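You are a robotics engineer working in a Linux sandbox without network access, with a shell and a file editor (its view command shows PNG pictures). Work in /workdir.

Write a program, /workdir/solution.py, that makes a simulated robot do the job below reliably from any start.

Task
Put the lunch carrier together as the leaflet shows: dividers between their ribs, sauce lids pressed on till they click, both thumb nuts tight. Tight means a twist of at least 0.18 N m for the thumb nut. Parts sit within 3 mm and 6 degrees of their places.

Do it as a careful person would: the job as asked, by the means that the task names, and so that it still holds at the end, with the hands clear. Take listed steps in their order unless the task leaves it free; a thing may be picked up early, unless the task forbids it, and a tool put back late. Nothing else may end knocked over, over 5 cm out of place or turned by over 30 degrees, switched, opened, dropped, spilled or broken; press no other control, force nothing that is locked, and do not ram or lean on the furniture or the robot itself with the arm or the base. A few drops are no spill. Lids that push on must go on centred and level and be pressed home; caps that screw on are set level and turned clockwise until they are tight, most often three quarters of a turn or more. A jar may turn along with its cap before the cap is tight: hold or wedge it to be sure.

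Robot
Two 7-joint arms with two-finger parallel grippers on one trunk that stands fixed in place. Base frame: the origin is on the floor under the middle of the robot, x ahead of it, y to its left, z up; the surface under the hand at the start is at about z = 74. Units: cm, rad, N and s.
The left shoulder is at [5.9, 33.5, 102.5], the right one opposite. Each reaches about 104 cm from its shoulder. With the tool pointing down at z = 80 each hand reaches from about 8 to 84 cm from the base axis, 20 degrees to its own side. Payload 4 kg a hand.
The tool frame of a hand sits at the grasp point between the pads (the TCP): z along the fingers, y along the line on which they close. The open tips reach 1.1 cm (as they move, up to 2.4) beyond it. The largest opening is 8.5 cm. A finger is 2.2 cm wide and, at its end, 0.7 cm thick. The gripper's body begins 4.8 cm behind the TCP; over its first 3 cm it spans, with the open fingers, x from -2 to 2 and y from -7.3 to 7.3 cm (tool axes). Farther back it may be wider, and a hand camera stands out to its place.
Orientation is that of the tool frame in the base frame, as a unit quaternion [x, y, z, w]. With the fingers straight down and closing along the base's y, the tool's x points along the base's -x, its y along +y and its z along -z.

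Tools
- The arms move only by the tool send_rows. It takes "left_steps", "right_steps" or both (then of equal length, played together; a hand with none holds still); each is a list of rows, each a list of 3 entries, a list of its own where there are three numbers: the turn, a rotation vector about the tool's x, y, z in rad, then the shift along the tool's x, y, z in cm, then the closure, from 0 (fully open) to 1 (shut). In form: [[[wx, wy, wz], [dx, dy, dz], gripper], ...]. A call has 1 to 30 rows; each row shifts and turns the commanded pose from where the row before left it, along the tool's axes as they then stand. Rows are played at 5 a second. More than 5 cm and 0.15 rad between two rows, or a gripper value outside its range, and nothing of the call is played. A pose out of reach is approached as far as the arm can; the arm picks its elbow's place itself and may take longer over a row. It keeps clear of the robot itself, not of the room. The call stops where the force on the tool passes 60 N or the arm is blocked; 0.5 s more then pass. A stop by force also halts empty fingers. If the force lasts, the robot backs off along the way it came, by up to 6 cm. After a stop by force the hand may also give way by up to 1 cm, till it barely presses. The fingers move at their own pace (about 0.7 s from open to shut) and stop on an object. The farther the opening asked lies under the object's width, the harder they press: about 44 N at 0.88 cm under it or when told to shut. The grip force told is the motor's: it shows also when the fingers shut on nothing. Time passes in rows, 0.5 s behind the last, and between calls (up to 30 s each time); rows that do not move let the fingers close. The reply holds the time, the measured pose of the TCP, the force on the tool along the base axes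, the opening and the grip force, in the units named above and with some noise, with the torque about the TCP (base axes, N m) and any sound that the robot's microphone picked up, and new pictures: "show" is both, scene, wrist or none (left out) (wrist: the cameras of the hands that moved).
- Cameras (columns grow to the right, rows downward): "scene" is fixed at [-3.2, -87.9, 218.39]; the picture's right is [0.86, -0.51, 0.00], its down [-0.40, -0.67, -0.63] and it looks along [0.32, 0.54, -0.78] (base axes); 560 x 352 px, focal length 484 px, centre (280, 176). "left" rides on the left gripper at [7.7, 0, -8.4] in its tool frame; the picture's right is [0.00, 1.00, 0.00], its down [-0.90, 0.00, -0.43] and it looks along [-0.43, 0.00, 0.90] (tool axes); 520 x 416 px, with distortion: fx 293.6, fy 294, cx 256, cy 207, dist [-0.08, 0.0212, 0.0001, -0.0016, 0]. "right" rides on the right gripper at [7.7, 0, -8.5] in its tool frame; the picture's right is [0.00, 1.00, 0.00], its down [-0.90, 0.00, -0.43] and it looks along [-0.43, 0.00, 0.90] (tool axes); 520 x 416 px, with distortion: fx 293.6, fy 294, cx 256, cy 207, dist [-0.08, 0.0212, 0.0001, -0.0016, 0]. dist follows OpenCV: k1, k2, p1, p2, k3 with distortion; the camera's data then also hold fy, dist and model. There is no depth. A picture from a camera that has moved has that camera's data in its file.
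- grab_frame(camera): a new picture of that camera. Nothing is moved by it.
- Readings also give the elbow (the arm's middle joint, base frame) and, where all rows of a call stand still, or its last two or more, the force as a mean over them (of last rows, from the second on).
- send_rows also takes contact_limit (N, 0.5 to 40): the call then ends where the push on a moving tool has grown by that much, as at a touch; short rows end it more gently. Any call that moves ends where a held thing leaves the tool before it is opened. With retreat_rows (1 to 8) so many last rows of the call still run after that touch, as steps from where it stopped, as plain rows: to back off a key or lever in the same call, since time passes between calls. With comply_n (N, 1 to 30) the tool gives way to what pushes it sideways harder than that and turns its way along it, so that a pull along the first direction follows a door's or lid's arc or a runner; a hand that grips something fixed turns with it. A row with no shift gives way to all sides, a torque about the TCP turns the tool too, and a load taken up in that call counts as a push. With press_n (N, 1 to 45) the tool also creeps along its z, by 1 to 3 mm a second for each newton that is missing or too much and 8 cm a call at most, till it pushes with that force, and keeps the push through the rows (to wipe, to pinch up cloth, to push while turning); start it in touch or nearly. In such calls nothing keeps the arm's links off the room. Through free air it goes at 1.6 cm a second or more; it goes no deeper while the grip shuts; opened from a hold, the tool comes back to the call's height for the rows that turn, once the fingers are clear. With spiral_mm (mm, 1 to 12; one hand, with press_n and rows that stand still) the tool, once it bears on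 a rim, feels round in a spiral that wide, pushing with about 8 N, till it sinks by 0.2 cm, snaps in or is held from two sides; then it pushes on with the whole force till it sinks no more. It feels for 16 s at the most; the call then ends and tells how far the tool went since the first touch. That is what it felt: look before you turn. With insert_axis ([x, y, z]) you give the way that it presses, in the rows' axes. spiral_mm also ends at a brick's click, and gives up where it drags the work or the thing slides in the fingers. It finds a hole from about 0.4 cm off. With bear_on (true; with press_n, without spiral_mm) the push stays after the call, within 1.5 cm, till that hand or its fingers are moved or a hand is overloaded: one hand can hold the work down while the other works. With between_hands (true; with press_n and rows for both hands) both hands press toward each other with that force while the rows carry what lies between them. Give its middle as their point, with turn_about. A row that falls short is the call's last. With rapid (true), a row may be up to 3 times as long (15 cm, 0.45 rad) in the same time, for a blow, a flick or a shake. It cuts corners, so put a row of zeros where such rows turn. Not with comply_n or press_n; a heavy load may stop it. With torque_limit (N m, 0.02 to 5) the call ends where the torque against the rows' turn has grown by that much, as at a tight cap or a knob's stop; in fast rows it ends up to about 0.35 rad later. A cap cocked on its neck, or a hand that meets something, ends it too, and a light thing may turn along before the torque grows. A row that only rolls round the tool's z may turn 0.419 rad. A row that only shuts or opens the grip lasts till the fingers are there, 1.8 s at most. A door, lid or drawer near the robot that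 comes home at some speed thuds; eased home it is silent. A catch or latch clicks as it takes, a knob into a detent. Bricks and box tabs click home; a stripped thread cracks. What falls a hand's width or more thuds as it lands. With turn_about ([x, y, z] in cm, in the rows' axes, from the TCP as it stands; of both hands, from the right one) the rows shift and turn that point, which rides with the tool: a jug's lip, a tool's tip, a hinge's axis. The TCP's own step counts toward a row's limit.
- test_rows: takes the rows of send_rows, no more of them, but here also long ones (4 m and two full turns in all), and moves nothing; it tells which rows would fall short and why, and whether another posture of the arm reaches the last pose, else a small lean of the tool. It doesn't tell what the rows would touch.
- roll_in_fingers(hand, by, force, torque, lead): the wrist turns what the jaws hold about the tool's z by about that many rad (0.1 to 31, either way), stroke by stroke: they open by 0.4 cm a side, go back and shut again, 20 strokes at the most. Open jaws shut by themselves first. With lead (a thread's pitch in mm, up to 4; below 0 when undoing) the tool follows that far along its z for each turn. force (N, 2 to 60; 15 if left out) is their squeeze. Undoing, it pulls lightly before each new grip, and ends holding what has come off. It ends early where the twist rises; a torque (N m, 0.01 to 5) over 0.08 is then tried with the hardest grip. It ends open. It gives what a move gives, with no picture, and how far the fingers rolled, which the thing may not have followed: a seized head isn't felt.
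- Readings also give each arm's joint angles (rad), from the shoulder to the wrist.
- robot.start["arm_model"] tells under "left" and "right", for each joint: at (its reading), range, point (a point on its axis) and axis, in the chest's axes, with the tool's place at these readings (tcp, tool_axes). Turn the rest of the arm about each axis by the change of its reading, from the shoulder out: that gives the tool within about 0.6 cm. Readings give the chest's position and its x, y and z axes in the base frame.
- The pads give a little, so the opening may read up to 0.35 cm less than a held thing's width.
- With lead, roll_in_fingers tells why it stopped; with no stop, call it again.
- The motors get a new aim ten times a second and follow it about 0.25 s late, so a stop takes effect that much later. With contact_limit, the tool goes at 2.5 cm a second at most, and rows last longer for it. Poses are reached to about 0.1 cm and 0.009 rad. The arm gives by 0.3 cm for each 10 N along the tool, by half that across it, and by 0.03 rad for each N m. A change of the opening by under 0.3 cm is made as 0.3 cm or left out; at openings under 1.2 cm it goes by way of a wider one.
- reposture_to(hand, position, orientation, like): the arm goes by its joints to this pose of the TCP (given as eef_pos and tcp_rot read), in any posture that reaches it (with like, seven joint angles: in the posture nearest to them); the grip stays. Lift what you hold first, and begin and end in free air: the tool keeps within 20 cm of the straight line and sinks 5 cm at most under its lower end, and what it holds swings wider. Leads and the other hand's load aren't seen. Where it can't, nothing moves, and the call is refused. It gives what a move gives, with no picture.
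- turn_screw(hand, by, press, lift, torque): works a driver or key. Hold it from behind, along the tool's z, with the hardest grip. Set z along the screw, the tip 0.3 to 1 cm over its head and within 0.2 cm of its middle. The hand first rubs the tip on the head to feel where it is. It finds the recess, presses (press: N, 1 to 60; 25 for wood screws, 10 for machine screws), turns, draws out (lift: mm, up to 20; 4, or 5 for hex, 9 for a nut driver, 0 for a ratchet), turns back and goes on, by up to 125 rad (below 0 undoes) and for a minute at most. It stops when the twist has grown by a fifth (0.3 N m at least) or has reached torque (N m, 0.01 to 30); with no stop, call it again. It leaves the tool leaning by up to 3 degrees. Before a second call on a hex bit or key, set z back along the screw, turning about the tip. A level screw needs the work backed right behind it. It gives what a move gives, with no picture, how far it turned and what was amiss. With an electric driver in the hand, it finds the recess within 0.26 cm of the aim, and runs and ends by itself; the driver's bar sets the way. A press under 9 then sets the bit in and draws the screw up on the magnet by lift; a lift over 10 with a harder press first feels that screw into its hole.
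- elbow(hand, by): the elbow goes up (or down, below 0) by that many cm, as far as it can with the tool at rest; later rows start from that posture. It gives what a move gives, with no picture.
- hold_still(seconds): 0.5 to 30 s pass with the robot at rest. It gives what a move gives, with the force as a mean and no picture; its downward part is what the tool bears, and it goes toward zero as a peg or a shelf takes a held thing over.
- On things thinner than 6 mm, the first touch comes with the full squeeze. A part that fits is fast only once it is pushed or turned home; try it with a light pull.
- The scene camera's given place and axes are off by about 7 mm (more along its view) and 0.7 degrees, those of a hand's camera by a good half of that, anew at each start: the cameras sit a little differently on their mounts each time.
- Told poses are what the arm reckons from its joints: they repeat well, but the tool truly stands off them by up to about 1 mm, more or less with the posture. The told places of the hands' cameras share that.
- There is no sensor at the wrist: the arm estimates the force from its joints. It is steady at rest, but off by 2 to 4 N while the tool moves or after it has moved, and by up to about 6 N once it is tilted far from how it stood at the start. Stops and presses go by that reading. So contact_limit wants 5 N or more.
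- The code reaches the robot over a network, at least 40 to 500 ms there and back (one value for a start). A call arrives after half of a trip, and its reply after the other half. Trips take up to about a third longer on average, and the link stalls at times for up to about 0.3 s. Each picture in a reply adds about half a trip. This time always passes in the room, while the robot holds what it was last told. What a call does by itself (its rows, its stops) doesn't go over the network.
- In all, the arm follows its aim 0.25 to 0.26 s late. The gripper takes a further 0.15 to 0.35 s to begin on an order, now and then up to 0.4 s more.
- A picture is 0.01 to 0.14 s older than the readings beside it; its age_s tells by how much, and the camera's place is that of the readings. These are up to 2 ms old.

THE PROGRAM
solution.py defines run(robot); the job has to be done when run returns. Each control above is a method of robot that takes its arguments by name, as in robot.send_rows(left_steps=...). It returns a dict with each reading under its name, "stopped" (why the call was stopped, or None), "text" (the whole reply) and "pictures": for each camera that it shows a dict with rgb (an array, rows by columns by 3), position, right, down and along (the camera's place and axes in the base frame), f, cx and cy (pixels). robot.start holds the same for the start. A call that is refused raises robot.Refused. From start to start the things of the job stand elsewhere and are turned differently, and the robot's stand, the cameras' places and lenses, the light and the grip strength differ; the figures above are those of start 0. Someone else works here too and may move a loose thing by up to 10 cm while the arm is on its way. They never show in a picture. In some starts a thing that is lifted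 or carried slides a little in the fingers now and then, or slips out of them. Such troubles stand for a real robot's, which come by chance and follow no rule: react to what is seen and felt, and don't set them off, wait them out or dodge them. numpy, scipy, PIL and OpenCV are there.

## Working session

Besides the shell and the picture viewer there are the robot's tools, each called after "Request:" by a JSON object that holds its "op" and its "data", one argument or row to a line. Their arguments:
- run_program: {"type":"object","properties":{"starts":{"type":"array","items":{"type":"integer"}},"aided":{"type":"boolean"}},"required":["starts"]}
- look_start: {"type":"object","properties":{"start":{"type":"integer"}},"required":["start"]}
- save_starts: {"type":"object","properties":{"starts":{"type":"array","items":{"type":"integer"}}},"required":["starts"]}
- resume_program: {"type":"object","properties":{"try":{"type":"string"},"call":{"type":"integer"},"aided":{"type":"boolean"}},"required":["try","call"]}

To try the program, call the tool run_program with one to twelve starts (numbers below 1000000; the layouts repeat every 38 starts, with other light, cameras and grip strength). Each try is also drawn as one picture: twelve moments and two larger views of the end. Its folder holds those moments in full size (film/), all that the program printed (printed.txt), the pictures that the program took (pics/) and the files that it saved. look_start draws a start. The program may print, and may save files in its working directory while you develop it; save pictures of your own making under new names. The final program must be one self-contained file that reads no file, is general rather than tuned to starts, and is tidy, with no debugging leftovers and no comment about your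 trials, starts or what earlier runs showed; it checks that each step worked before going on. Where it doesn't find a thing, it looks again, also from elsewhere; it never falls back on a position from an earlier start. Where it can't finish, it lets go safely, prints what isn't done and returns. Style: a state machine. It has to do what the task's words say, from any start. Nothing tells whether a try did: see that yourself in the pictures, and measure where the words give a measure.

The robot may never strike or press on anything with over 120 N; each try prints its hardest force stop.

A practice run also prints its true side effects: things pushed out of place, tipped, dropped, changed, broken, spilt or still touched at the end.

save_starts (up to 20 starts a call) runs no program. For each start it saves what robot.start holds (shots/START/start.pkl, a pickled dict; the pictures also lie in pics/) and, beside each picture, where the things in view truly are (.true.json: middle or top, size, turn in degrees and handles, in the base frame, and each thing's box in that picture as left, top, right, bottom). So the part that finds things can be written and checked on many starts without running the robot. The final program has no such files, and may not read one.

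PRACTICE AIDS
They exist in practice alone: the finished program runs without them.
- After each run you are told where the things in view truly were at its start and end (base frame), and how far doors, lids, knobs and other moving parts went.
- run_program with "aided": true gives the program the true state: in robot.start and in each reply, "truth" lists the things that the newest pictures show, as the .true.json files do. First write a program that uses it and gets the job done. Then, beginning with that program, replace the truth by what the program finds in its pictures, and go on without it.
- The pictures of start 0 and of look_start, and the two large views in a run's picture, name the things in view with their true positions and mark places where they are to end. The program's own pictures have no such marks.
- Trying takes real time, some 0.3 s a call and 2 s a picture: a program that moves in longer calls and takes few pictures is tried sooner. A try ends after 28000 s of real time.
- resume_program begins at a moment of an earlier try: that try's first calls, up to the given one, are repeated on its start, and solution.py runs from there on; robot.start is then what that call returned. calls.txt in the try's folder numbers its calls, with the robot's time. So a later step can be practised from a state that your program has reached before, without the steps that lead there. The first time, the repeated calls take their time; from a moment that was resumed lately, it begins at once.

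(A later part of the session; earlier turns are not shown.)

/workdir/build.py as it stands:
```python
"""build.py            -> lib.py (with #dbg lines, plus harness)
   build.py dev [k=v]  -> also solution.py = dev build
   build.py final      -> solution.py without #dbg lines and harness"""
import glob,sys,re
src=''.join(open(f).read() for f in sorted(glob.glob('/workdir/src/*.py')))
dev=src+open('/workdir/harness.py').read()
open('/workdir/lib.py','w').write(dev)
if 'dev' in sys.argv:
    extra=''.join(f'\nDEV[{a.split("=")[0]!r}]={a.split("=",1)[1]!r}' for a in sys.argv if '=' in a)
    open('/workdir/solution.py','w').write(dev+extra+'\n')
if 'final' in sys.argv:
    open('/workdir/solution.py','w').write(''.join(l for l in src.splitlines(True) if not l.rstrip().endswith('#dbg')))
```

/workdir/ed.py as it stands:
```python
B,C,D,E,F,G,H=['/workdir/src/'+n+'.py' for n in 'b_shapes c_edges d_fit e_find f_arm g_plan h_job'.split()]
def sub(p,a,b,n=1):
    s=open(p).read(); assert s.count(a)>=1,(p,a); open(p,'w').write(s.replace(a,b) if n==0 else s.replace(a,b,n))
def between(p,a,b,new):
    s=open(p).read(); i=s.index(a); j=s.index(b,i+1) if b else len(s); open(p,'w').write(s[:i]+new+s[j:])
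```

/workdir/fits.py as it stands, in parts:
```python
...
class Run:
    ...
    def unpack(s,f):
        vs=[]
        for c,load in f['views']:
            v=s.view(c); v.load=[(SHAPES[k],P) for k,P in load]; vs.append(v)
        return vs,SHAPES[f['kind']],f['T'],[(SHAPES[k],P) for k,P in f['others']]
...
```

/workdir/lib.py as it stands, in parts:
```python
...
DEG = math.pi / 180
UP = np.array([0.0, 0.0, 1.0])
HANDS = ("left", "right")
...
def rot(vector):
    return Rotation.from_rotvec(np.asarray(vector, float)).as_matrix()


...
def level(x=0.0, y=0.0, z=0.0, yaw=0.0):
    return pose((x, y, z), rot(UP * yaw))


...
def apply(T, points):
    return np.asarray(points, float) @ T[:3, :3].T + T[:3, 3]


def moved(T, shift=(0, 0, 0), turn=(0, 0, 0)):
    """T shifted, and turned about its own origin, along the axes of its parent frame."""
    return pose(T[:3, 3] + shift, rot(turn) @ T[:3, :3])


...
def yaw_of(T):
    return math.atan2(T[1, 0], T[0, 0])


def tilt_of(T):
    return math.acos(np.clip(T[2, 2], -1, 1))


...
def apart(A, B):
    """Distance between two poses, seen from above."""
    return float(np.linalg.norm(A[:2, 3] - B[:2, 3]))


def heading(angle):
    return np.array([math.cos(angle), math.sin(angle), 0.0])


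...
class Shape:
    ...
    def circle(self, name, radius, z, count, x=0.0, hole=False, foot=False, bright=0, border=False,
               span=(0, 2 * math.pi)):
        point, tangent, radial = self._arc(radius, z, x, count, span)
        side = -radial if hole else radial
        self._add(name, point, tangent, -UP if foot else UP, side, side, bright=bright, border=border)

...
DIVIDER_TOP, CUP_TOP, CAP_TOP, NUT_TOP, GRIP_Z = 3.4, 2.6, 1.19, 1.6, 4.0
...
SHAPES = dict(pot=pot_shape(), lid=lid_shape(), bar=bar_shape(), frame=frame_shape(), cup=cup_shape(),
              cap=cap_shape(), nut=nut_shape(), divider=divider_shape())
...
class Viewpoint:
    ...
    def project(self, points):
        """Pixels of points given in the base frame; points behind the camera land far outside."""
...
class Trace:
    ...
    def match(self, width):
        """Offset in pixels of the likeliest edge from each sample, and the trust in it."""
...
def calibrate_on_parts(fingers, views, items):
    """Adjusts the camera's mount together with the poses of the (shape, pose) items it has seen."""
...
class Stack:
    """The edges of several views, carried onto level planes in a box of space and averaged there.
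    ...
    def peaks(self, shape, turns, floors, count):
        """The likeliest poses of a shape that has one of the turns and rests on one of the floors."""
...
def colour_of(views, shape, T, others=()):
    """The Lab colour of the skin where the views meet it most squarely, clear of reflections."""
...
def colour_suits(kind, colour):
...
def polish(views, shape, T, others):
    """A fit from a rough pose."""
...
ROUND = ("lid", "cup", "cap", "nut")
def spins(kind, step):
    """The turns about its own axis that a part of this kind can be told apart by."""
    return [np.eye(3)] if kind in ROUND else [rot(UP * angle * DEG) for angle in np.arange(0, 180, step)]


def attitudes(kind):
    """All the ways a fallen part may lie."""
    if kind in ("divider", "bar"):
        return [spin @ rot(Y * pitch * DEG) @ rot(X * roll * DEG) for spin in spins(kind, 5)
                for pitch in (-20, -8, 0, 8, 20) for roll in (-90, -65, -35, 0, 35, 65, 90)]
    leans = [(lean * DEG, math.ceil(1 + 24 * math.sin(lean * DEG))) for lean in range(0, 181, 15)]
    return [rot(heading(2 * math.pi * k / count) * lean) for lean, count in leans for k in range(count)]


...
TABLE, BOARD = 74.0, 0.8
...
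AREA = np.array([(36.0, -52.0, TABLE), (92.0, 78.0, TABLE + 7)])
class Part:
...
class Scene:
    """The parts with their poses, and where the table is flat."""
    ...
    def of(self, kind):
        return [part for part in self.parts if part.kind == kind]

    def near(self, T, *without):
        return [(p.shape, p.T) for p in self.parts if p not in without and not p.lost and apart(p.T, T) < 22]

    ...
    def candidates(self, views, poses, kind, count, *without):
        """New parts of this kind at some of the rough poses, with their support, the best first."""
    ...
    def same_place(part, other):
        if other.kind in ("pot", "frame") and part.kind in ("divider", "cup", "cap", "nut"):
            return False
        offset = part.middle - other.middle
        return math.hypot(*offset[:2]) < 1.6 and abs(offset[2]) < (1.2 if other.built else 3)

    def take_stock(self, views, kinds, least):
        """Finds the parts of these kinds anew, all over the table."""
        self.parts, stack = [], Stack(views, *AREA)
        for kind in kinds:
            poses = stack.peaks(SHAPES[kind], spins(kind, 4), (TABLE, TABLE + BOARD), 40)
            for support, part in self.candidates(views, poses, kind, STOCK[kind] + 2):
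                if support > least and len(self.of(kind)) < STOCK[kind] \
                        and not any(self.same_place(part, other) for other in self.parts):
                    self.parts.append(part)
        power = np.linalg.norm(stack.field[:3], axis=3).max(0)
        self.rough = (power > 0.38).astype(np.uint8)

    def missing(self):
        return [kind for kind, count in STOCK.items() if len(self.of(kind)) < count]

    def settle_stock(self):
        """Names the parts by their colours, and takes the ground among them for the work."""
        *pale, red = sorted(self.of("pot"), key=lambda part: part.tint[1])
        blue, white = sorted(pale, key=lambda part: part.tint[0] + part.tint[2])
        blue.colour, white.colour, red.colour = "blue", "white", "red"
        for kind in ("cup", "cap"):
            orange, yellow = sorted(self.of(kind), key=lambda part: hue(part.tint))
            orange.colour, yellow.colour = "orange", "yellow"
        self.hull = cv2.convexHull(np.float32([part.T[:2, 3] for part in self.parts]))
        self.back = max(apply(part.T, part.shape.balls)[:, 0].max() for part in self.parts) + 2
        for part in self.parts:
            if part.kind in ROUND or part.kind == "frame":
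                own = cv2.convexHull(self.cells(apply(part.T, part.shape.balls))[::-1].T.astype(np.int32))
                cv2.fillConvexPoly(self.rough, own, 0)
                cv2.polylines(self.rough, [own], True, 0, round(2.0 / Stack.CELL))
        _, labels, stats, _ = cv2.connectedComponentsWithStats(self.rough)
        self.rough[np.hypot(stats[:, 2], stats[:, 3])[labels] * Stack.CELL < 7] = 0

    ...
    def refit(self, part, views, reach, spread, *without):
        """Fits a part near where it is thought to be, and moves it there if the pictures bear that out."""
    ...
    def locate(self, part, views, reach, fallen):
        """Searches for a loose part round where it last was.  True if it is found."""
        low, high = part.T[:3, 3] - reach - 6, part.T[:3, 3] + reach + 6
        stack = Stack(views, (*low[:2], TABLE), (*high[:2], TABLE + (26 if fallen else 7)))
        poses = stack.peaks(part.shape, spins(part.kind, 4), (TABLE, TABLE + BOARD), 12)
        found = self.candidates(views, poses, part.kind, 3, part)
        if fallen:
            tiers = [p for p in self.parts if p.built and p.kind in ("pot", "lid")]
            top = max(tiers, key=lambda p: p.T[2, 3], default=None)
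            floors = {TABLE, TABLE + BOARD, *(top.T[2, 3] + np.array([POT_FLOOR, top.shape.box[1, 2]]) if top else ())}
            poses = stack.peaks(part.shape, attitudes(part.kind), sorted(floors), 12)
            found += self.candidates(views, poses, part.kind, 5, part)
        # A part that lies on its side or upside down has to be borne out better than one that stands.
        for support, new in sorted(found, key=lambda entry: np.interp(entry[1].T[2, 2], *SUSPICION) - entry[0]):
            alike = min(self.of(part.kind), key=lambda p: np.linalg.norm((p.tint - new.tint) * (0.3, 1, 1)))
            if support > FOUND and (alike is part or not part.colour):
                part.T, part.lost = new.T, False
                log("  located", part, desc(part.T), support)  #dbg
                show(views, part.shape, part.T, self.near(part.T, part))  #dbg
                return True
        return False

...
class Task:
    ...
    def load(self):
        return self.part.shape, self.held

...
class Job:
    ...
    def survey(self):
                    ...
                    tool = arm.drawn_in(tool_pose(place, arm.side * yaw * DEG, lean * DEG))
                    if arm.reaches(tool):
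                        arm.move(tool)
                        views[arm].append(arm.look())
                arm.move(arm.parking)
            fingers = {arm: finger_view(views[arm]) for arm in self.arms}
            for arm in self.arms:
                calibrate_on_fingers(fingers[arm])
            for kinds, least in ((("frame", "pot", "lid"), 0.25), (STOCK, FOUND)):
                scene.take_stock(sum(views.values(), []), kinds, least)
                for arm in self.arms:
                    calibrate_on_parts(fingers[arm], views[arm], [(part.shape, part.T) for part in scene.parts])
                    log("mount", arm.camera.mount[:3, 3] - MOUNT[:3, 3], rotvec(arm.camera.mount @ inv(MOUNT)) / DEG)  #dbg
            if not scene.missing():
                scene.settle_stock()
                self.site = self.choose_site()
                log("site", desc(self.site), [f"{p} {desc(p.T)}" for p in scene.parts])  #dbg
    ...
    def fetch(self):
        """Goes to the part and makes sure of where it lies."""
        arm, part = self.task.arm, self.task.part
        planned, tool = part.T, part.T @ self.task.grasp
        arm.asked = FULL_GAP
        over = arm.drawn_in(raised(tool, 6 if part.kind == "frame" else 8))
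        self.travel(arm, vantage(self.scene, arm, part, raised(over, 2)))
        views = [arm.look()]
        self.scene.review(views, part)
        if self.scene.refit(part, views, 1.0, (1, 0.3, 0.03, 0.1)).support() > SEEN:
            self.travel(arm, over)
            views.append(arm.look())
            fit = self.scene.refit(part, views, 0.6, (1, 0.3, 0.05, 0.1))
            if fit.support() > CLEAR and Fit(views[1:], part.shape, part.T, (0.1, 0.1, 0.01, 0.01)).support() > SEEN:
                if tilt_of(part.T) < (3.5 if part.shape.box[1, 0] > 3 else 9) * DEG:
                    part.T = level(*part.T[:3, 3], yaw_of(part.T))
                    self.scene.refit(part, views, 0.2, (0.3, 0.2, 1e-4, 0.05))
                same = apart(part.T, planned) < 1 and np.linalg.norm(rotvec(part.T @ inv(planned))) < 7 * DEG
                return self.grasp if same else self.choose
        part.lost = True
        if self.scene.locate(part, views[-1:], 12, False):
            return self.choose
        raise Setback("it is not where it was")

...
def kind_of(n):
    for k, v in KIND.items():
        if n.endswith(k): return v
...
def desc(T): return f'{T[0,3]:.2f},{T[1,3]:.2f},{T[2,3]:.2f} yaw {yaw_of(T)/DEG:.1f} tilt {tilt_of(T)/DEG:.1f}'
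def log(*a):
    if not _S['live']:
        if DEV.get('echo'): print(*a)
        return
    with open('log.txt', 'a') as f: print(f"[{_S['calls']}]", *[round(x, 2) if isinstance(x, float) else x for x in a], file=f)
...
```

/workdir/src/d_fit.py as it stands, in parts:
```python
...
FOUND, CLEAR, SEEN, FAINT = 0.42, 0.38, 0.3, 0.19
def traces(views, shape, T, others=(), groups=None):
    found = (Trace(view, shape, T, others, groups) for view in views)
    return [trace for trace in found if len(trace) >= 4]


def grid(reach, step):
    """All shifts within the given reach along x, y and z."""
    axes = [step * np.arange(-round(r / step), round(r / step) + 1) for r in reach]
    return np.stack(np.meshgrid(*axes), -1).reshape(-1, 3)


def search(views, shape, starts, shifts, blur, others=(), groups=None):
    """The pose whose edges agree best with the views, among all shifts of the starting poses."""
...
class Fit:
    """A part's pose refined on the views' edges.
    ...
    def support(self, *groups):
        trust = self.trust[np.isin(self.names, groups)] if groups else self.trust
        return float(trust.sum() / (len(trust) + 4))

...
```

```bash
cd /workdir && export OMP_NUM_THREADS=1; python build.py >/dev/null; cat > t40.py <<'E'
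from fits import *
import re
for d in sorted(glob.glob('runs/02[689]_start*')):
    r=Run(d[5:]); state=None; todo=[]
    for l in open(d+'/log.txt'):
        m=re.match(r'\[(\d+)\] STATE (\w+)',l)
        if m: state=m[2]; n=0
        m=re.match(r'\[(\d+)\] +refit (.*?) [\d.-]+,.* tilt ([\d.]+) .* sup ([\d.]+)',l)
        if m and state=='fetch':
            n+=1
            k=m[2].split()[-1]
            if n==2 and float(m[3])>(3.5 if SHAPES[k].box[1,0]>3 else 6): todo.append((int(m[1]),k,float(m[3]),float(m[4])))
    for call,k,tilt,sup in todo:
        f=[f for f in r.fits if f['call']==call and f['kind']==k][0]
        vs,shape,T,others=r.unpack(f)
        L=level(*T[:3,3],yaw_of(T))
        angles = [0] if k in ROUND else np.arange(-3, 3.1, 1.5) * 0.3 * DEG
        S=search(vs,shape,[moved(L,turn=UP*a) for a in angles],grid((.3,.3,0),.3/8),1.5,others)
        fl=Fit(vs,shape,S,(0.3,0.2,1e-4,0.05),others,prior=L)
        tr=min((x for x in vs[-1].truth if kind_of(x['name'])==k),key=lambda x:np.hypot(*(np.array(x['centre'][:2])-T[:2,3])))
        print(d[5:],call,k,'tilt',tilt,'sup',sup,'level',round(fl.support(),2),'true tilt',tr['tilt'])
E
python t40.py
```

```text
026_start42 140 pot tilt 6.5 sup 0.77 level 0.34 true tilt 7
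026_start44 165 pot tilt 8.0 sup 0.73 level 0.29 true tilt 8
026_start44 332 cap tilt 12.7 sup 0.43 level 0.47 true tilt 0
026_start46 173 pot tilt 6.8 sup 0.73 level 0.35 true tilt 7
026_start46 285 cup tilt 20.8 sup 0.64 level 0.18 true tilt 22
026_start60 146 pot tilt 6.6 sup 0.69 level 0.33 true tilt 7
026_start64 225 pot tilt 7.4 sup 0.76 level 0.31 true tilt 7
026_start72 217 pot tilt 7.5 sup 0.65 level 0.23 true tilt 8
028_start106 388 cap tilt 12.4 sup 0.49 level 0.53 true tilt 0
028_start113 338 cap tilt 13.9 sup 0.43 level 0.47 true tilt 0
028_start76 355 cap tilt 8.4 sup 0.51 level 0.57 true tilt 0
028_start78 132 divider tilt 10.7 sup 0.66 level 0.35 true tilt 12
028_start79 399 cap tilt 7.2 sup 0.47 level 0.51 true tilt 0
028_start90 354 cap tilt 6.8 sup 0.42 level 0.45 true tilt 0
029_start102 255 pot tilt 7.3 sup 0.71 level 0.29 true tilt 7
029_start110 162 pot tilt 7.7 sup 0.74 level 0.26 true tilt 8
029_start111 100 divider tilt 10.6 sup 0.77 level 0.48 true tilt 11
029_start80 142 pot tilt 6.6 sup 0.71 level 0.33 true tilt 7
029_start82 167 pot tilt 8.2 sup 0.6 level 0.27 true tilt 8
029_start82 357 cap tilt 10.0 sup 0.41 level 0.43 true tilt 0
029_start82 492 nut tilt 6.2 sup 0.58 level 0.63 true tilt 0
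029_start84 161 pot tilt 6.8 sup 0.72 level 0.31 true tilt 7
029_start84 273 cup tilt 21.2 sup 0.63 level 0.2 true tilt 22
029_start85 162 pot tilt 7.2 sup 0.62 level 0.31 true tilt 7
029_start85 330 cap tilt 9.9 sup 0.42 level 0.4 true tilt 0
029_start94 303 cup tilt 12.5 sup 0.64 level 0.34 true tilt 15
029_start98 151 pot tilt 6.5 sup 0.74 level 0.33 true tilt 7
029_start98 513 lid tilt 7.6 sup 0.71 level 0.41 true tilt 8
```

```bash
cd /workdir && export OMP_NUM_THREADS=1; python - <<'E'
from ed import *
sub(H,"""                if tilt_of(part.T) < (3.5 if part.shape.box[1, 0] > 3 else 9) * DEG:
                    part.T = level(*part.T[:3, 3], yaw_of(part.T))
                    self.scene.refit(part, views, 0.2, (0.3, 0.2, 1e-4, 0.05))
""","""                part.T = level(*part.T[:3, 3], yaw_of(part.T))
                flat = self.scene.refit(part, views, 0.3, (0.3, 0.2, 1e-4, 0.05))
                if tilt_of(fit.T) > 3.5 * DEG and flat.support() < 0.85 * fit.support():
                    part.T = fit.T
""")
import glob,re,collections
S=collections.defaultdict(list)
STOCK = dict(frame=1, pot=3, lid=3, bar=1, divider=2, cup=2, cap=2, nut=2)
for d in sorted(glob.glob('runs/02[6789]_start*')):
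    last={}
    for l in open(d+'/log.txt'):
        if ' site ' in l: break
        m=re.match(r'\[(\d+)\] +candidates (\w+) (.*)',l)
        if m: last[m[2]]=[float(x) for x in re.findall(r"'([\d.]+) ",m[3])]
    for k,v in last.items():
        v=v+[0]*3
        S[k].append((v[STOCK[k]-1],v[STOCK[k]],d[5:].replace('_start','/')))
for k,v in S.items():
    print(k,'lowest true',[(a,n) for a,b,n in sorted(v)[:4]],'highest next',[(b,n) for a,b,n in sorted(v,key=lambda e:-e[1])[:3]])
E
```

```text
frame lowest true [(0.57, '026/58'), (0.58, '029/82'), (0.6, '027/124'), (0.62, '028/90')] highest next [(0.26, '029/110'), (0.25, '026/73'), (0.24, '027/115')]
pot lowest true [(0.44, '029/82'), (0.5, '026/44'), (0.58, '027/125'), (0.59, '028/78')] highest next [(0.22, '027/120'), (0.21, '029/110'), (0.2, '026/42')]
lid lowest true [(0.55, '026/72'), (0.57, '026/73'), (0.57, '029/82'), (0.6, '026/44')] highest next [(0.31, '028/107'), (0.26, '026/44'), (0.26, '026/73')]
bar lowest true [(0.49, '026/72'), (0.52, '026/46'), (0.53, '029/82'), (0.53, '029/85')] highest next [(0.33, '027/121'), (0.3, '026/60'), (0.3, '029/111')]
divider lowest true [(0.42, '028/90'), (0.43, '027/124'), (0.46, '027/123'), (0.47, '026/60')] highest next [(0.24, '026/73'), (0.19, '028/90'), (0, '026/42')]
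cup lowest true [(0.42, '026/73'), (0.42, '029/84'), (0.47, '026/44'), (0.5, '026/72')] highest next [(0.41, '026/49'), (0.41, '026/64'), (0.41, '028/106')]
cap lowest true [(0.57, '028/78'), (0.58, '027/117'), (0.59, '029/82'), (0.59, '029/85')] highest next [(0.57, '027/123'), (0.31, '029/111'), (0.27, '029/87')]
nut lowest true [(0.63, '026/72'), (0.68, '026/73'), (0.69, '026/46'), (0.7, '029/82')] highest next [(0.56, '028/86'), (0.53, '028/90'), (0.52, '027/119')]
```

```bash
cd /workdir && for r in 026_start73 029_start84 026_start49 028_start106 028_start90 027_start124 029_start82 027_start123 028_start86; do echo $r; awk '/ site /{exit} /candidates (cup|cap|divider|pot|nut)/' runs/$r/log.txt | sed -E "s/yaw [-0-9.]+ //g; s/tilt /t/g; s/ +candidates//" | cut -c1-170 | tail -5; done; cat t38.py
```

```text
026_start73
[30] pot ['0.72 75.35,40.27,74.80 t0.2', '0.68 51.91,62.42,74.72 t0.8', '0.65 75.33,54.99,74.77 t0.6', '0.17 77.95,-15.93,72.27 t1.8']
[30] divider ['0.67 69.98,-16.61,74.64 t1.2', '0.61 64.41,-16.54,74.72 t0.5', '0.24 55.38,-10.57,75.07 t8.0', '0.23 85.63,-17.43,72.08 t17.2']
[30] cup ['0.69 60.46,33.95,74.71 t1.1', '0.42 62.53,43.79,74.26 t4.7', '0.32 54.82,43.80,74.17 t11.6', '0.31 53.42,35.83,73.83 t10.9']
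[30] cap ['0.67 53.62,35.91,74.78 t7.6', '0.64 54.96,43.73,74.71 t6.8']
[30] nut ['0.70 56.58,-14.07,74.67 t5.9', '0.68 57.51,-20.89,74.53 t5.6', '0.50 57.01,2.98,74.00 t4.1', '0.33 91.68,16.04,75.49 t1.6']
029_start84
[30] pot ['0.73 71.06,29.42,74.77 t0.2', '0.72 52.94,53.76,74.54 t6.5', '0.69 71.08,44.11,74.74 t0.4', '0.17 72.29,-24.92,72.16 t0.1']
[30] divider ['0.71 62.18,-25.04,74.67 t0.6', '0.65 56.69,-25.02,74.75 t0.3']
[30] cup ['0.76 52.55,13.84,74.08 t2.4', '0.42 45.27,39.65,74.37 t0.0', '0.36 50.08,32.74,73.75 t22.4', '0.29 50.29,25.42,73.94 t19.2']
[30] cap ['0.66 50.74,32.95,74.70 t0.0', '0.62 50.74,25.75,74.74 t0.0']
[30] nut ['0.92 50.49,-32.36,74.72 t0.5', '0.89 49.76,-25.86,74.72 t0.7', '0.41 86.88,26.30,75.35 t15.3', '0.36 86.38,1.89,74.58 t0.0']
026_start49
[30] pot ['0.78 70.98,29.44,74.78 t0.3', '0.76 70.98,44.18,74.74 t0.1', '0.74 48.71,47.39,74.79 t0.5', '0.19 72.46,-24.82,72.07 t3.7']
[30] divider ['0.69 62.14,-25.02,74.68 t0.6', '0.67 56.63,-25.01,74.72 t0.7']
[30] cup ['0.74 58.13,32.95,74.76 t1.5', '0.73 51.57,11.99,74.03 t2.3', '0.41 50.02,32.79,74.23 t25.7', '0.33 50.17,25.40,74.08 t20.1']
[30] cap ['0.71 50.59,32.94,74.78 t5.1', '0.65 50.60,25.74,74.82 t6.2', '0.19 43.80,-48.82,72.87 t1.3']
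[30] nut ['0.90 49.61,-30.34,74.75 t1.1', '0.87 49.60,-24.55,74.73 t2.0', '0.44 69.96,-36.01,73.07 t13.5', '0.38 56.77,-36.43,73.03 t11.5']
028_start106
[30] pot ['0.75 53.23,52.29,74.72 t0.6', '0.74 70.96,30.02,74.80 t0.0', '0.66 71.03,44.70,74.73 t0.4', '0.19 58.66,-11.33,72.69 t5.5']
[30] divider ['0.79 62.16,-25.07,74.72 t0.7', '0.78 56.67,-25.04,74.77 t0.3']
[30] cup ['0.77 51.01,12.26,73.93 t2.3', '0.76 54.26,39.59,74.71 t1.8', '0.41 49.98,33.44,73.88 t24.1', '0.34 50.21,26.09,74.05 t19.6']
[30] cap ['0.67 50.48,33.53,74.66 t16.1', '0.64 50.63,26.41,74.79 t5.8']
[30] nut ['0.90 49.67,-30.30,74.82 t0.9', '0.85 49.63,-24.53,74.74 t1.3', '0.47 48.89,-18.81,73.46 t11.9', '0.35 49.13,-16.13,74.82 t2.0']
028_start90
[30] pot ['0.66 71.77,30.30,74.82 t0.2', '0.66 52.65,48.62,74.81 t0.3', '0.66 72.46,45.00,74.80 t0.3', '0.15 72.96,-26.36,71.98 t6.0']
[30] divider ['0.66 62.45,-26.22,74.86 t0.2', '0.42 57.03,-26.05,75.34 t1.9', '0.19 79.13,27.70,72.44 t8.6']
[30] cup ['0.62 56.93,33.47,74.74 t1.5', '0.61 58.79,27.12,74.67 t1.6', '0.37 51.02,34.64,74.01 t20.5', '0.31 50.10,25.80,73.90 t18.2']
[30] cap ['0.64 51.51,34.67,74.63 t9.1', '0.61 50.49,26.13,74.72 t4.2']
[30] nut ['0.83 49.87,-25.49,74.79 t5.0', '0.82 49.84,-31.23,74.83 t0.6', '0.53 86.33,0.58,75.03 t3.8', '0.39 49.10,-19.57,73.35 t2.1']
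027_start124
[30] pot ['0.79 71.03,29.45,74.83 t0.2', '0.78 52.09,47.47,74.83 t0.2', '0.77 71.03,44.16,74.81 t0.3', '0.19 72.75,-25.04,71.68 t7.5']
[30] divider ['0.67 62.01,-25.08,74.69 t0.5', '0.43 56.62,-24.99,75.30 t2.6']
[30] cup ['0.76 58.19,32.95,74.81 t1.2', '0.76 58.19,25.70,74.75 t1.6', '0.36 50.05,32.78,74.06 t23.1', '0.32 50.21,25.44,74.07 t19.2']
[30] cap ['0.71 50.66,32.95,74.81 t4.8', '0.67 50.67,25.75,74.83 t4.6']
[30] nut ['0.86 49.70,-31.99,74.74 t1.1', '0.83 51.44,-25.24,74.69 t3.9', '0.46 48.53,-18.82,73.13 t9.7', '0.37 48.40,-16.31,73.08 t4.8']
029_start82
[30] pot ['0.61 70.24,40.36,74.72 t0.0', '0.54 69.89,55.10,74.67 t0.2', '0.44 48.52,63.17,74.57 t6.7', '0.14 72.27,-15.57,72.76 t0.1']
[30] divider ['0.60 56.69,-14.99,74.72 t0.9', '0.58 62.17,-15.00,74.75 t1.1']
[30] cup ['0.61 51.08,16.12,73.82 t0.0', '0.51 57.30,43.63,74.51 t2.9', '0.38 49.38,36.09,74.01 t22.7', '0.30 49.37,43.51,73.93 t18.5']
[30] cap ['0.62 49.87,36.10,74.57 t12.4', '0.59 49.84,43.36,74.63 t0.0']
[30] nut ['0.71 48.82,-21.92,74.56 t7.6', '0.70 49.73,-14.50,74.67 t0.0', '0.29 49.01,4.79,74.46 t0.0', '0.26 48.74,-8.72,73.37 t0.0']
027_start123
[30] pot ['0.77 50.97,44.82,74.62 t7.0', '0.76 71.25,34.98,74.81 t0.1', '0.73 70.81,20.23,74.82 t0.5', '0.17 72.70,-20.74,71.83 t5.1']
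[30] divider ['0.57 62.10,-35.02,74.73 t0.6', '0.46 56.76,-34.88,75.38 t3.6']
[30] cup ['0.75 51.03,32.86,74.75 t1.5', '0.56 52.38,4.81,74.10 t0.5', '0.37 50.08,16.77,74.52 t21.7', '0.33 50.11,23.85,74.00 t23.2']
[30] cap ['0.65 50.38,17.12,75.04 t9.8', '0.63 50.53,24.33,74.69 t4.6', '0.57 90.00,13.73,74.84 t4.9', '0.18 81.83,-16.26,73.47 t9.3']
[30] nut ['0.82 50.83,-41.98,74.71 t4.8', '0.81 51.13,-33.12,74.69 t1.7', '0.37 48.61,-28.65,73.41 t4.8', '0.36 85.17,-9.12,75.94 t8.8']
028_start86
[30] pot ['0.72 71.02,29.51,74.77 t0.2', '0.69 52.10,47.51,74.76 t0.4', '0.67 71.02,44.17,74.75 t0.5', '0.18 72.90,-25.03,71.75 t7.9']
[30] divider ['0.73 62.14,-24.94,74.56 t1.0', '0.69 56.66,-24.91,74.58 t0.4']
[30] cup ['0.67 58.19,32.97,74.69 t1.4', '0.66 58.19,25.72,74.66 t1.9', '0.37 50.08,32.80,74.08 t24.3', '0.30 50.21,25.34,73.99 t23.1']
[30] cap ['0.60 50.67,25.77,74.72 t5.2', '0.60 50.61,32.95,74.64 t8.6']
[30] nut ['0.87 49.81,-31.80,74.59 t0.7', '0.81 51.62,-24.99,74.61 t1.4', '0.56 87.02,6.92,74.58 t1.4', '0.26 41.44,24.92,74.54 t2.0']
from fits import *
import time
def load(d):
    r=Run(d); views={h:[] for h in HANDS}; cams={}; truth={}
    for (c,h),m in list(r.meta.items())[:10]:
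        f=r.file(c,h); rgb=cv2.imread(f)[:,:,::-1].copy()
        if h not in cams: cams[h]=Camera(dict(json.load(open(f[:-3]+'json')),rgb=rgb))
        views[h].append(r.view(c,h,cams[h]))
        for t in m['truth']:
            if kind_of(t['name']): truth[t['name'],round(t['centre'][0]),round(t['centre'][1])]=(kind_of(t['name']),level(*t['centre']),t['tilt'])
    fing={h:finger_view(views[h]) for h in HANDS}
    for h in HANDS: calibrate_on_fingers(fing[h])
    return views,fing,list(truth.values())
if __name__=='__main__':
  for d in sys.argv[1:]:
    views,fing,truth=load(d); sc=Scene(); t=time.time()
    for kinds,least in ((("frame","pot","lid"),.25),(STOCK,FOUND)):
        sc.take_stock(sum(views.values(),[]),kinds,least)
        for h in HANDS: calibrate_on_parts(fing[h],views[h],[(p.shape,p.T) for p in sc.parts])
    out=[]
    for p in sc.parts:
        k,Q,tl=min((x for x in truth if x[0]==p.kind),key=lambda x:apart(x[1],p.T))
        if tl>1 or tilt_of(p.T)>3*DEG or apart(Q,p.T)>.4: out.append(f'{p.kind} tilt {tilt_of(p.T)/DEG:.1f}/{tl} d{apart(Q,p.T):.2f}')
    print(d,sc.missing(),out,round(time.time()-t),flush=True)
```

```bash
cd /workdir && export OMP_NUM_THREADS=1
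python build.py >/dev/null; cat > t41.py <<'E'
from t38 import *
import lib
for d in sys.argv[1:]:
    views,fing,truth=load(d); sc=Scene(); V=sum(views.values(),[])
    sc.take_stock(V,("frame","pot","lid"),.25)
    for h in HANDS: calibrate_on_parts(fing[h],views[h],[(p.shape,p.T) for p in sc.parts])
    st=Stack(V,*AREA)
    for kind,turns in (('divider',spins('divider',4)),('cup',spins('cup',4)),('cup',attitudes('cup')[:9]),('cup',attitudes('cup')[:22])):
        sh=SHAPES[kind]; out=[]
        for T in st.peaks(sh,turns,(TABLE,TABLE+BOARD),40):
            others=sc.near(T)
            if any(sc.same_place(Part(kind,T),o) for o in sc.parts) or not colour_suits(kind,colour_of(V,sh,T,others)): continue
            f=polish(V,sh,T,others); g=Fit(V,sh,T,(1,1,.15,.1),others,widths=(4,3,2,1.5,1.2))
            out.append(f'[{T[0,3]:.0f},{T[1,3]:.0f},{T[2,3]:.1f} t{tilt_of(T)/DEG:.0f}] {f.support():.2f} z{f.T[2,3]:.1f} t{tilt_of(f.T)/DEG:.0f}/{g.support():.2f} z{g.T[2,3]:.1f}')
            if len(out)>=(2 if kind=='divider' else 4): break
        print(d,kind,len(turns),' | '.join(out),flush=True)
E
(python t41.py 028_start90 029_start84 029_start82 > /tmp/a.txt &  python t41.py 027_start124 026_start73 029_start94 > /tmp/b.txt; wait); cat /tmp/a.txt /tmp/b.txt
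python - <<'E'
import json,glob
m=[]
for s in range(38):
    T={}
    for f in glob.glob(f'/workdir/shots/{s}/pics/*.true.json'):
        j=json.load(open(f)); j=j if isinstance(j,list) else j.get('things',j)
        for x in j: T[x['name'],tuple(round(c) for c in x['centre'])]=x
    big=max(x['centre'][0] for x in T.values() if 'lid' in x['name'] and 'sauce' not in x['name'])
    small=max(x['centre'][0] for x in T.values() if any(k in x['name'] for k in ('sauce','cup','nut','divider','bar')))
    m.append(round(big-small,1))
print(m)
E
```

```text
028_start90 divider 45 [62,-26,74.8 t0] 0.66 z74.9 t0/0.66 z74.9 | [57,-26,74.8 t0] 0.42 z75.3 t2/0.54 z74.9
028_start90 cup 1 [59,27,74.8 t0] 0.57 z74.7 t1/0.57 z74.7 | [57,34,74.8 t0] 0.60 z74.7 t1/0.59 z74.7 | [52,35,74.0 t0] 0.36 z73.6 t19/0.36 z73.6 | [51,26,74.0 t0] 0.30 z73.7 t16/0.30 z73.7
028_start90 cup 9 [59,27,74.8 t0] 0.57 z74.7 t1/0.57 z74.7 | [57,34,74.8 t0] 0.60 z74.7 t1/0.59 z74.7 | [52,35,74.0 t0] 0.36 z73.6 t19/0.36 z73.6 | [51,26,74.0 t0] 0.30 z73.7 t16/0.30 z73.7
028_start90 cup 22 [59,27,74.8 t0] 0.57 z74.7 t1/0.57 z74.7 | [57,34,74.8 t0] 0.60 z74.7 t1/0.59 z74.7 | [52,35,74.0 t0] 0.36 z73.6 t19/0.36 z73.6 | [50,26,75.0 t30] 0.32 z73.9 t25/0.32 z73.9
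029_start84 divider 45 [62,-25,74.8 t0] 0.72 z74.7 t1/0.72 z74.7 | [57,-25,74.8 t0] 0.65 z74.8 t0/0.66 z74.7
029_start84 cup 1 [52,14,74.0 t0] 0.68 z73.9 t1/0.68 z73.9 | [51,33,74.0 t0] 0.36 z73.7 t22/0.36 z73.7 | [46,40,74.8 t0] 0.42 z74.4 t0/0.40 z74.6 | [51,26,74.0 t0] 0.27 z73.8 t18/0.29 z73.9
029_start84 cup 9 [52,14,74.0 t0] 0.68 z73.9 t1/0.68 z73.9 | [46,40,74.5 t15] 0.62 z74.5 t22/0.62 z74.5 | [51,33,74.0 t0] 0.36 z73.7 t22/0.36 z73.7 | [51,26,74.0 t0] 0.27 z73.8 t18/0.29 z73.9
029_start84 cup 22 [52,14,74.0 t0] 0.68 z73.9 t1/0.68 z73.9 | [46,40,75.0 t30] 0.61 z74.5 t25/0.60 z74.5 | [50,33,75.0 t30] 0.39 z73.8 t26/0.38 z73.9 | [50,26,75.0 t30] 0.30 z73.9 t28/0.32 z74.6
029_start82 divider 45 [57,-15,74.0 t0] 0.60 z74.7 t1/0.60 z74.7 | [62,-15,74.8 t0] 0.58 z74.7 t1/0.55 z74.7
029_start82 cup 1 [57,44,74.0 t0] 0.51 z74.5 t3/0.40 z74.0 | [51,16,74.0 t0] 0.57 z73.9 t1/0.58 z73.9 | [50,43,74.0 t0] 0.30 z73.9 t19/0.30 z73.9 | [50,36,74.0 t0] 0.29 z73.9 t18/0.29 z74.0
029_start82 cup 9 [57,44,74.0 t0] 0.51 z74.5 t3/0.40 z74.0 | [51,16,74.0 t0] 0.57 z73.9 t1/0.58 z73.9 | [50,43,74.0 t0] 0.30 z73.9 t19/0.30 z73.9 | [50,36,74.0 t0] 0.29 z73.9 t18/0.29 z74.0
029_start82 cup 22 [57,44,74.0 t0] 0.51 z74.5 t3/0.40 z74.0 | [51,16,74.0 t0] 0.57 z73.9 t1/0.58 z73.9 | [50,44,75.0 t30] 0.30 z74.0 t22/0.33 z74.5 | [50,36,75.0 t30] 0.33 z74.0 t24/0.32 z74.7
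027_start124 divider 45 [62,-25,74.8 t0] 0.67 z74.7 t0/0.67 z74.7 | [56,-25,74.8 t0] 0.43 z75.1 t2/0.45 z75.4
027_start124 cup 1 [58,26,74.8 t0] 0.76 z74.8 t1/0.76 z74.8 | [58,33,74.8 t0] 0.75 z74.8 t1/0.75 z74.8 | [51,33,74.0 t0] 0.36 z73.8 t22/0.37 z73.9 | [51,26,74.0 t0] 0.31 z74.0 t20/0.32 z74.0
027_start124 cup 9 [58,26,74.8 t0] 0.76 z74.8 t1/0.76 z74.8 | [58,33,74.8 t0] 0.75 z74.8 t1/0.75 z74.8 | [51,33,74.0 t0] 0.36 z73.8 t22/0.37 z73.9 | [51,26,74.0 t0] 0.31 z74.0 t20/0.32 z74.0
027_start124 cup 22 [58,26,74.8 t0] 0.76 z74.8 t1/0.76 z74.8 | [58,33,74.8 t0] 0.75 z74.8 t1/0.75 z74.8 | [51,33,74.0 t0] 0.36 z73.8 t22/0.37 z73.9 | [50,26,75.0 t30] 0.33 z74.1 t28/0.33 z74.1
026_start73 divider 45 [70,-17,74.8 t0] 0.67 z74.6 t1/0.67 z74.6 | [64,-16,74.8 t0] 0.61 z74.7 t0/0.61 z74.7
026_start73 cup 1 [60,34,74.8 t0] 0.66 z74.7 t1/0.66 z74.7 | [62,44,74.8 t0] 0.63 z74.7 t1/0.59 z74.7 | [54,36,74.0 t0] 0.31 z73.8 t11/0.31 z73.8 | [55,44,74.0 t0] 0.32 z74.1 t14/0.33 z74.0
026_start73 cup 9 [60,34,74.8 t0] 0.66 z74.7 t1/0.66 z74.7 | [62,44,74.8 t0] 0.63 z74.7 t1/0.59 z74.7 | [55,44,74.5 t15] 0.32 z74.0 t16/0.32 z74.0 | [54,36,74.5 t15] 0.33 z74.0 t18/0.34 z74.6
026_start73 cup 22 [60,34,74.8 t0] 0.66 z74.7 t1/0.66 z74.7 | [62,44,74.8 t0] 0.63 z74.7 t1/0.59 z74.7 | [55,44,74.5 t15] 0.32 z74.0 t16/0.32 z74.0 | [54,36,74.5 t15] 0.33 z74.0 t18/0.34 z74.6
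029_start94 divider 45 [57,-26,74.8 t0] 0.39 z75.1 t2/0.39 z75.2 | [62,-27,74.8 t0] 0.58 z74.7 t0/0.58 z74.7
029_start94 cup 1 [58,33,74.8 t0] 0.72 z74.7 t1/0.72 z74.7 | [51,20,74.0 t0] 0.69 z74.5 t13/0.61 z74.5 | [51,33,74.0 t0] 0.38 z74.0 t23/0.38 z74.0 | [51,26,74.0 t0] 0.32 z74.0 t18/0.31 z74.0
029_start94 cup 9 [58,33,74.8 t0] 0.72 z74.7 t1/0.72 z74.7 | [51,20,74.5 t15] 0.66 z74.5 t13/0.68 z74.5 | [51,33,74.0 t0] 0.38 z74.0 t23/0.38 z74.0 | [51,26,74.0 t0] 0.32 z74.0 t18/0.31 z74.0
029_start94 cup 22 [58,33,74.8 t0] 0.72 z74.7 t1/0.72 z74.7 | [51,20,74.5 t15] 0.66 z74.5 t13/0.68 z74.5 | [50,26,75.0 t30] 0.30 z74.1 t26/0.32 z74.5 | [50,32,75.0 t30] 0.37 z74.0 t27/0.37 z74.3
[10.5, 11.2, 10.5, 11.9, 10.5, 12.5, 10.5, 10.9, 10.5, 10.5, 10.5, 9.2, 10.9, 11.7, 10.9, 10.5, 10.5, 11.6, 10.5, 10.6, 10.9, 10.5, 11.3, 10.4, 11.0, 10.5, 11.3, 10.6, 10.5, 10.5, 11.6, 10.6, 12.3, 10.7, 9.8, 10.8, 10.5, 10.9]
```

```bash
cd /workdir && export OMP_NUM_THREADS=1; grep -h "candidates divider" runs/029_start94/log.txt | head -3 | cut -c1-200; for d in runs/02[6789]_start*; do awk '/ site /{exit} /candidates divider/{l=$0} END{print l}' $d/log.txt | sed -E "s/.*divider \[//; s/yaw [-0-9.]+ //g" | awk -v d=${d#runs/} '{if (substr($5,2)+0<0.56) print d,$0}' | cut -c1-110; done; cat > t42.py <<'E'
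from t38 import *
d=sys.argv[1]
views,fing,truth=load(d); sc=Scene(); V=sum(views.values(),[])
sc.take_stock(V,("frame","pot","lid"),.25)
for h in HANDS: calibrate_on_parts(fing[h],views[h],[(p.shape,p.T) for p in sc.parts])
Q=min((x for x in truth if x[0]=='divider'),key=lambda x:x[1][0,3])[1]
tr=[t for v in V for t in v.truth if kind_of(t['name'])=='divider' and abs(t['centre'][0]-Q[0,3])<.5][0]
T=level(Q[0,3],Q[1,3],74.8,tr['yaw']*DEG); sh=SHAPES['divider']
f=Fit(V,sh,T,(.05,.05,.005,.01)); print(f.support(),len(f.trust),desc(f.T))
for z in (-.4,0,.4):
    g=Fit(V,sh,moved(T,(0,0,z)),(1,1,.15,.1),widths=(4,3,2,1.5,1.2)); print(z,g.support(),desc(g.T))
ims=[]
for v in V:
    t=traces([v],sh,T)
    if t:
        p=v.project(apply(T,np.array([[0,0,1.7]])))[0].astype(int)
        im=cv2.resize(v.rgb[:,:,::-1],None,fx=3,fy=3,interpolation=cv2.INTER_CUBIC).copy()
        for q in v.project(apply(T,np.array([(x,0,z) for x in (-4.87,4.87) for z in (0,DIVIDER_TOP)]))): cv2.circle(im,tuple((q*3+1).astype(int)),3,(0,0,255),-1)
        im=cv2.copyMakeBorder(im,200,200,200,200,0); ims.append(im[p[1]*3:p[1]*3+400,p[0]*3:p[0]*3+400])
cv2.imwrite('v/m.png',np.hstack([i for i in ims if i.shape[:2]==(400,400)]))
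E
python t42.py 029_start94
```

```text
[30]     candidates divider ['0.58 62.42,-26.73,74.68 yaw 89.2 tilt 0.3', '0.40 56.96,-26.62,75.06 yaw 89.6 tilt 1.5']
[52]     candidates divider ['0.62 62.44,-26.71,74.73 yaw 89.2 tilt 0.4', '0.57 56.93,-26.62,74.76 yaw 89.1 tilt 0.2']
026_start46 '0.59 62.14,-25.01,74.65 tilt 1.2', '0.53 56.68,-24.98,74.69 tilt 0.3']
026_start60 '0.64 61.15,-31.10,74.64 tilt 0.8', '0.47 55.81,-30.63,75.30 tilt 3.4']
026_start64 '0.61 60.96,-26.42,74.64 tilt 0.5', '0.49 55.56,-26.10,74.95 tilt 1.4']
027_start123 '0.57 62.10,-35.02,74.73 tilt 0.6', '0.46 56.76,-34.88,75.38 tilt 3.6']
027_start124 '0.67 62.01,-25.08,74.69 tilt 0.5', '0.43 56.62,-24.99,75.30 tilt 2.6']
028_start109 '0.60 62.59,-35.97,74.74 tilt 0.2', '0.51 57.08,-35.91,74.87 tilt 0.9']
028_start90 '0.66 62.45,-26.22,74.86 tilt 0.2', '0.42 57.03,-26.05,75.34 tilt 1.9', '0.19 79.13,27.70,72.44 ti
029_start85 '0.56 62.16,-34.97,74.70 tilt 0.3', '0.48 56.68,-34.97,74.79 tilt 0.0']
0.49244678515572965 266 56.94,-26.65,74.80 yaw -90.8 tilt 0.1
-0.4 0.5454552274427069 56.90,-26.65,74.74 yaw -90.7 tilt 0.7
0 0.3865913323960972 56.98,-26.63,75.16 yaw -90.5 tilt 1.8
0.4 0.4526772985578061 57.07,-26.61,75.53 yaw -90.5 tilt 4.1
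```

View /workdir/v/m.png

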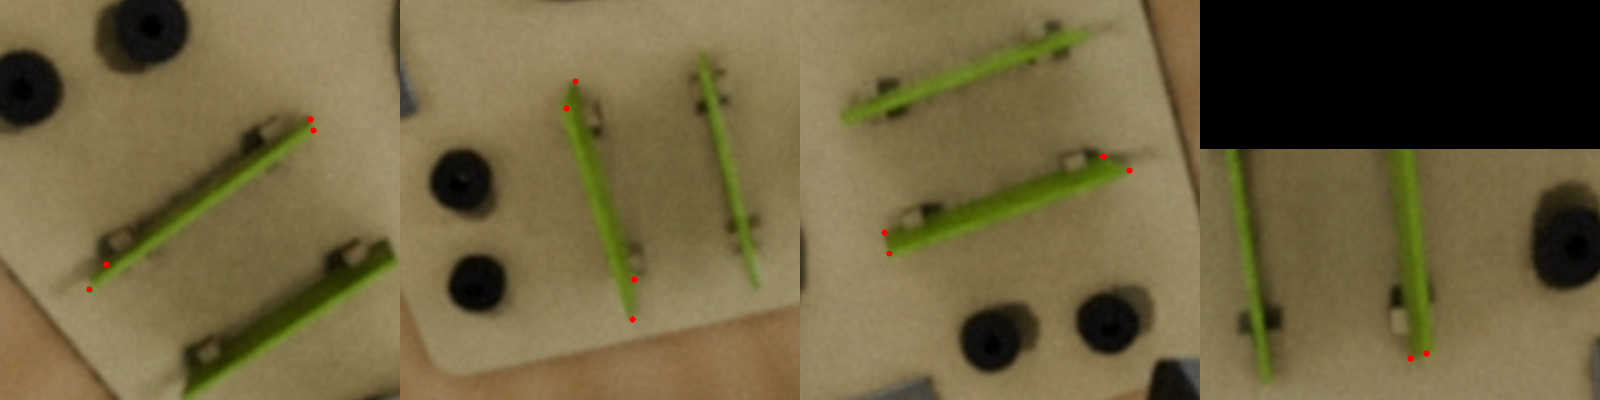

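```bash
cd /workdir && export OMP_NUM_THREADS=1; python - <<'E'
from ed import *
sub(E,'''def attitudes(kind):
    """All the ways a fallen part may lie."""
    if kind in ("divider", "bar"):
        return [spin @ rot(Y * pitch * DEG) @ rot(X * roll * DEG) for spin in spins(kind, 5)
                for pitch in (-20, -8, 0, 8, 20) for roll in (-90, -65, -35, 0, 35, 65, 90)]
    leans = [(lean * DEG, math.ceil(1 + 24 * math.sin(lean * DEG))) for lean in range(0, 181, 15)]
    return [rot(heading(2 * math.pi * k / count) * lean) for lean, count in leans for k in range(count)]
''','''def leanings(most):
    """Turns that lean a part to any side, by up to so many degrees."""
    leans = [(lean * DEG, math.ceil(1 + 24 * math.sin(lean * DEG))) for lean in range(0, most + 1, 15)]
    return [rot(heading(2 * math.pi * k / count) * lean) for lean, count in leans for k in range(count)]


def stances(kind):
    """The ways a part may stand.  A cup with its foot on a board's edge leans far."""
    return leanings(15) if kind == "cup" else spins(kind, 4)


def attitudes(kind):
    """All the ways a fallen part may lie."""
    if kind in ("divider", "bar"):
        return [spin @ rot(Y * pitch * DEG) @ rot(X * roll * DEG) for spin in spins(kind, 5)
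                for pitch in (-20, -8, 0, 8, 20) for roll in (-90, -65, -35, 0, 35, 65, 90)]
    return leanings(180)
''')
sub(E,'''STOCK = dict(frame=1, pot=3, lid=3, bar=1, divider=2, cup=2, cap=2, nut=2)
''','''STOCK = dict(frame=1, pot=3, lid=3, bar=1, divider=2, cap=2, cup=2, nut=2)
LARGE = ("frame", "pot", "lid")
''')
sub(E,'''        """Finds the parts of these kinds anew, all over the table."""
        self.parts, stack = [], Stack(views, *AREA)
        for kind in kinds:
            poses = stack.peaks(SHAPES[kind], spins(kind, 4), (TABLE, TABLE + BOARD), 40)
            for support, part in self.candidates(views, poses, kind, STOCK[kind] + 2):
                if support > least and len(self.of(kind)) < STOCK[kind] \\
                        and not any(self.same_place(part, other) for other in self.parts):
                    self.parts.append(part)
''','''        """Finds the parts of these kinds anew.  Behind the large ones stands the leaflet, with pictures of parts."""
        self.parts, stack = [], Stack(views, *AREA)
        for kind in kinds:
            poses = stack.peaks(SHAPES[kind], stances(kind), (TABLE, TABLE + BOARD), 40)
            poses = [T for T in poses if kind in LARGE or T[0, 3] < self.back]
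            for support, part in self.candidates(views, poses, kind, STOCK[kind] + 2):
                if support > least and len(self.of(kind)) < STOCK[kind] \\
                        and not any(self.same_place(part, other) for other in self.parts):
                    self.parts.append(part)
            self.back = max((apply(part.T, part.shape.balls)[:, 0].max() for part in self.parts), default=0) + 2
''')
sub(E,'''        self.back = max(apply(part.T, part.shape.balls)[:, 0].max() for part in self.parts) + 2
        for part''','''        for part''')
sub(E,'''poses = stack.peaks(part.shape, spins(part.kind, 4), (TABLE, TABLE + BOARD), 12)''','''poses = stack.peaks(part.shape, stances(part.kind), (TABLE, TABLE + BOARD), 12)''')
sub(H,'''((("frame", "pot", "lid"), 0.25), (STOCK, FOUND))''','''((LARGE, 0.25), (STOCK, FOUND))''')
E
python build.py >/dev/null; cat > t43.py <<'E'
from t38 import *
for d in sys.argv[1:]:
    views,fing,truth=load(d); sc=Scene(); t=time.time(); sup={}
    orig=sc.candidates
    def cand(v,p,k,*a):
        r=orig(v,p,k,*a); sup[k]=[round(s,2) for s,_ in r]; return r
    sc.candidates=cand
    for kinds,least in ((LARGE,.25),(STOCK,FOUND)):
        sc.take_stock(sum(views.values(),[]),kinds,least)
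        for h in HANDS: calibrate_on_parts(fing[h],views[h],[(p.shape,p.T) for p in sc.parts])
    out=[]
    for p in sc.parts:
        k,Q,tl=min((x for x in truth if x[0]==p.kind),key=lambda x:apart(x[1],p.T))
        if abs(tilt_of(p.T)/DEG-tl)>5 or apart(Q,p.T)>.7: out.append(f'{p.kind} tilt {tilt_of(p.T)/DEG:.1f}/{tl} d{apart(Q,p.T):.2f}')
    print(d,sc.missing(),out,{k:sup[k][1:] for k in ('cap','cup','nut')},round(time.time()-t),flush=True)
E
L=$(ls -d runs/029_start* runs/028_start* | cut -c6-); A=$(echo "$L" | head -12); B=$(echo "$L" | tail -12); (timeout 570 python t43.py $A > /tmp/a.txt &  timeout 570 python t43.py $B > /tmp/b.txt; wait); cat /tmp/a.txt /tmp/b.txt
```

```text
028_start106 [] [] {'cap': [0.57, 0.56, 0.53], 'cup': [0.68], 'nut': [0.85, 0.47, 0.34]} 14
028_start107 [] [] {'cap': [0.6, 0.45, 0.41], 'cup': [0.62], 'nut': [0.88, 0.25]} 14
028_start108 [] ['cap tilt 5.5/0 d0.11'] {'cap': [0.66, 0.49, 0.44], 'cup': [0.73], 'nut': [0.72, 0.42, 0.15]} 14
028_start109 [] [] {'cap': [0.58, 0.44, 0.17], 'cup': [0.64, 0.13], 'nut': [0.9, 0.26]} 14
028_start112 ['divider'] ['cap tilt 5.5/0 d0.09', 'nut tilt 6.0/0 d0.04'] {'cap': [0.64, 0.52], 'cup': [0.55], 'nut': [0.72, 0.34]} 12
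028_start113 [] [] {'cap': [0.63, 0.43, 0.42], 'cup': [0.59], 'nut': [0.76]} 13
028_start76 [] [] {'cap': [0.61, 0.45, 0.44], 'cup': [0.69], 'nut': [0.83, 0.22]} 13
028_start77 [] [] {'cap': [0.69, 0.6, 0.58], 'cup': [0.72], 'nut': [0.84, 0.32]} 14
028_start78 [] [] {'cap': [0.58, 0.5, 0.48], 'cup': [0.54], 'nut': [0.78, 0.21, 0.14]} 13
028_start79 [] [] {'cap': [0.6, 0.48, 0.44], 'cup': [0.66], 'nut': [0.87]} 13
028_start86 [] [] {'cap': [0.62, 0.44, 0.41], 'cup': [0.64], 'nut': [0.81, 0.29]} 14
028_start90 [] [] {'cap': [0.59, 0.41, 0.4], 'cup': [0.57], 'nut': [0.82, 0.27]} 15
029_start102 [] [] {'cap': [0.63, 0.43, 0.41], 'cup': [0.62], 'nut': [0.87, 0.44, 0.38]} 16
029_start110 [] [] {'cap': [0.62, 0.55, 0.46], 'cup': [0.67], 'nut': [0.89, 0.42]} 13
029_start111 [] [] {'cap': [0.63, 0.45, 0.4], 'cup': [0.59], 'nut': [0.8]} 14
029_start80 [] [] {'cap': [0.61, 0.49, 0.47], 'cup': [0.7], 'nut': [0.88, 0.37, 0.17]} 12
029_start81 [] [] {'cap': [0.61, 0.54, 0.54], 'cup': [0.65], 'nut': [0.83]} 12
029_start82 [] ['nut tilt 7.8/0 d0.19'] {'cap': [0.57, 0.47], 'cup': [0.51], 'nut': [0.7, 0.27]} 11
029_start84 [] [] {'cap': [0.6, 0.51, 0.39], 'cup': [0.62], 'nut': [0.89]} 12
029_start85 [] ['cap tilt 10.6/0 d0.25'] {'cap': [0.6, 0.51, 0.39], 'cup': [0.56], 'nut': [0.82]} 14
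029_start87 [] [] {'cap': [0.66, 0.5, 0.47], 'cup': [0.74], 'nut': [0.84, 0.44, 0.4]} 13
029_start91 [] ['cap tilt 5.4/0 d0.10'] {'cap': [0.63, 0.5, 0.42], 'cup': [0.59, 0.18], 'nut': [0.8, 0.39, 0.32]} 14
029_start94 ['divider'] ['nut tilt 5.6/0 d0.21'] {'cap': [0.61, 0.43, 0.37], 'cup': [0.66], 'nut': [0.68, 0.29]} 13
029_start98 [] [] {'cap': [0.63, 0.46, 0.42], 'cup': [0.65], 'nut': [0.86]} 14
```

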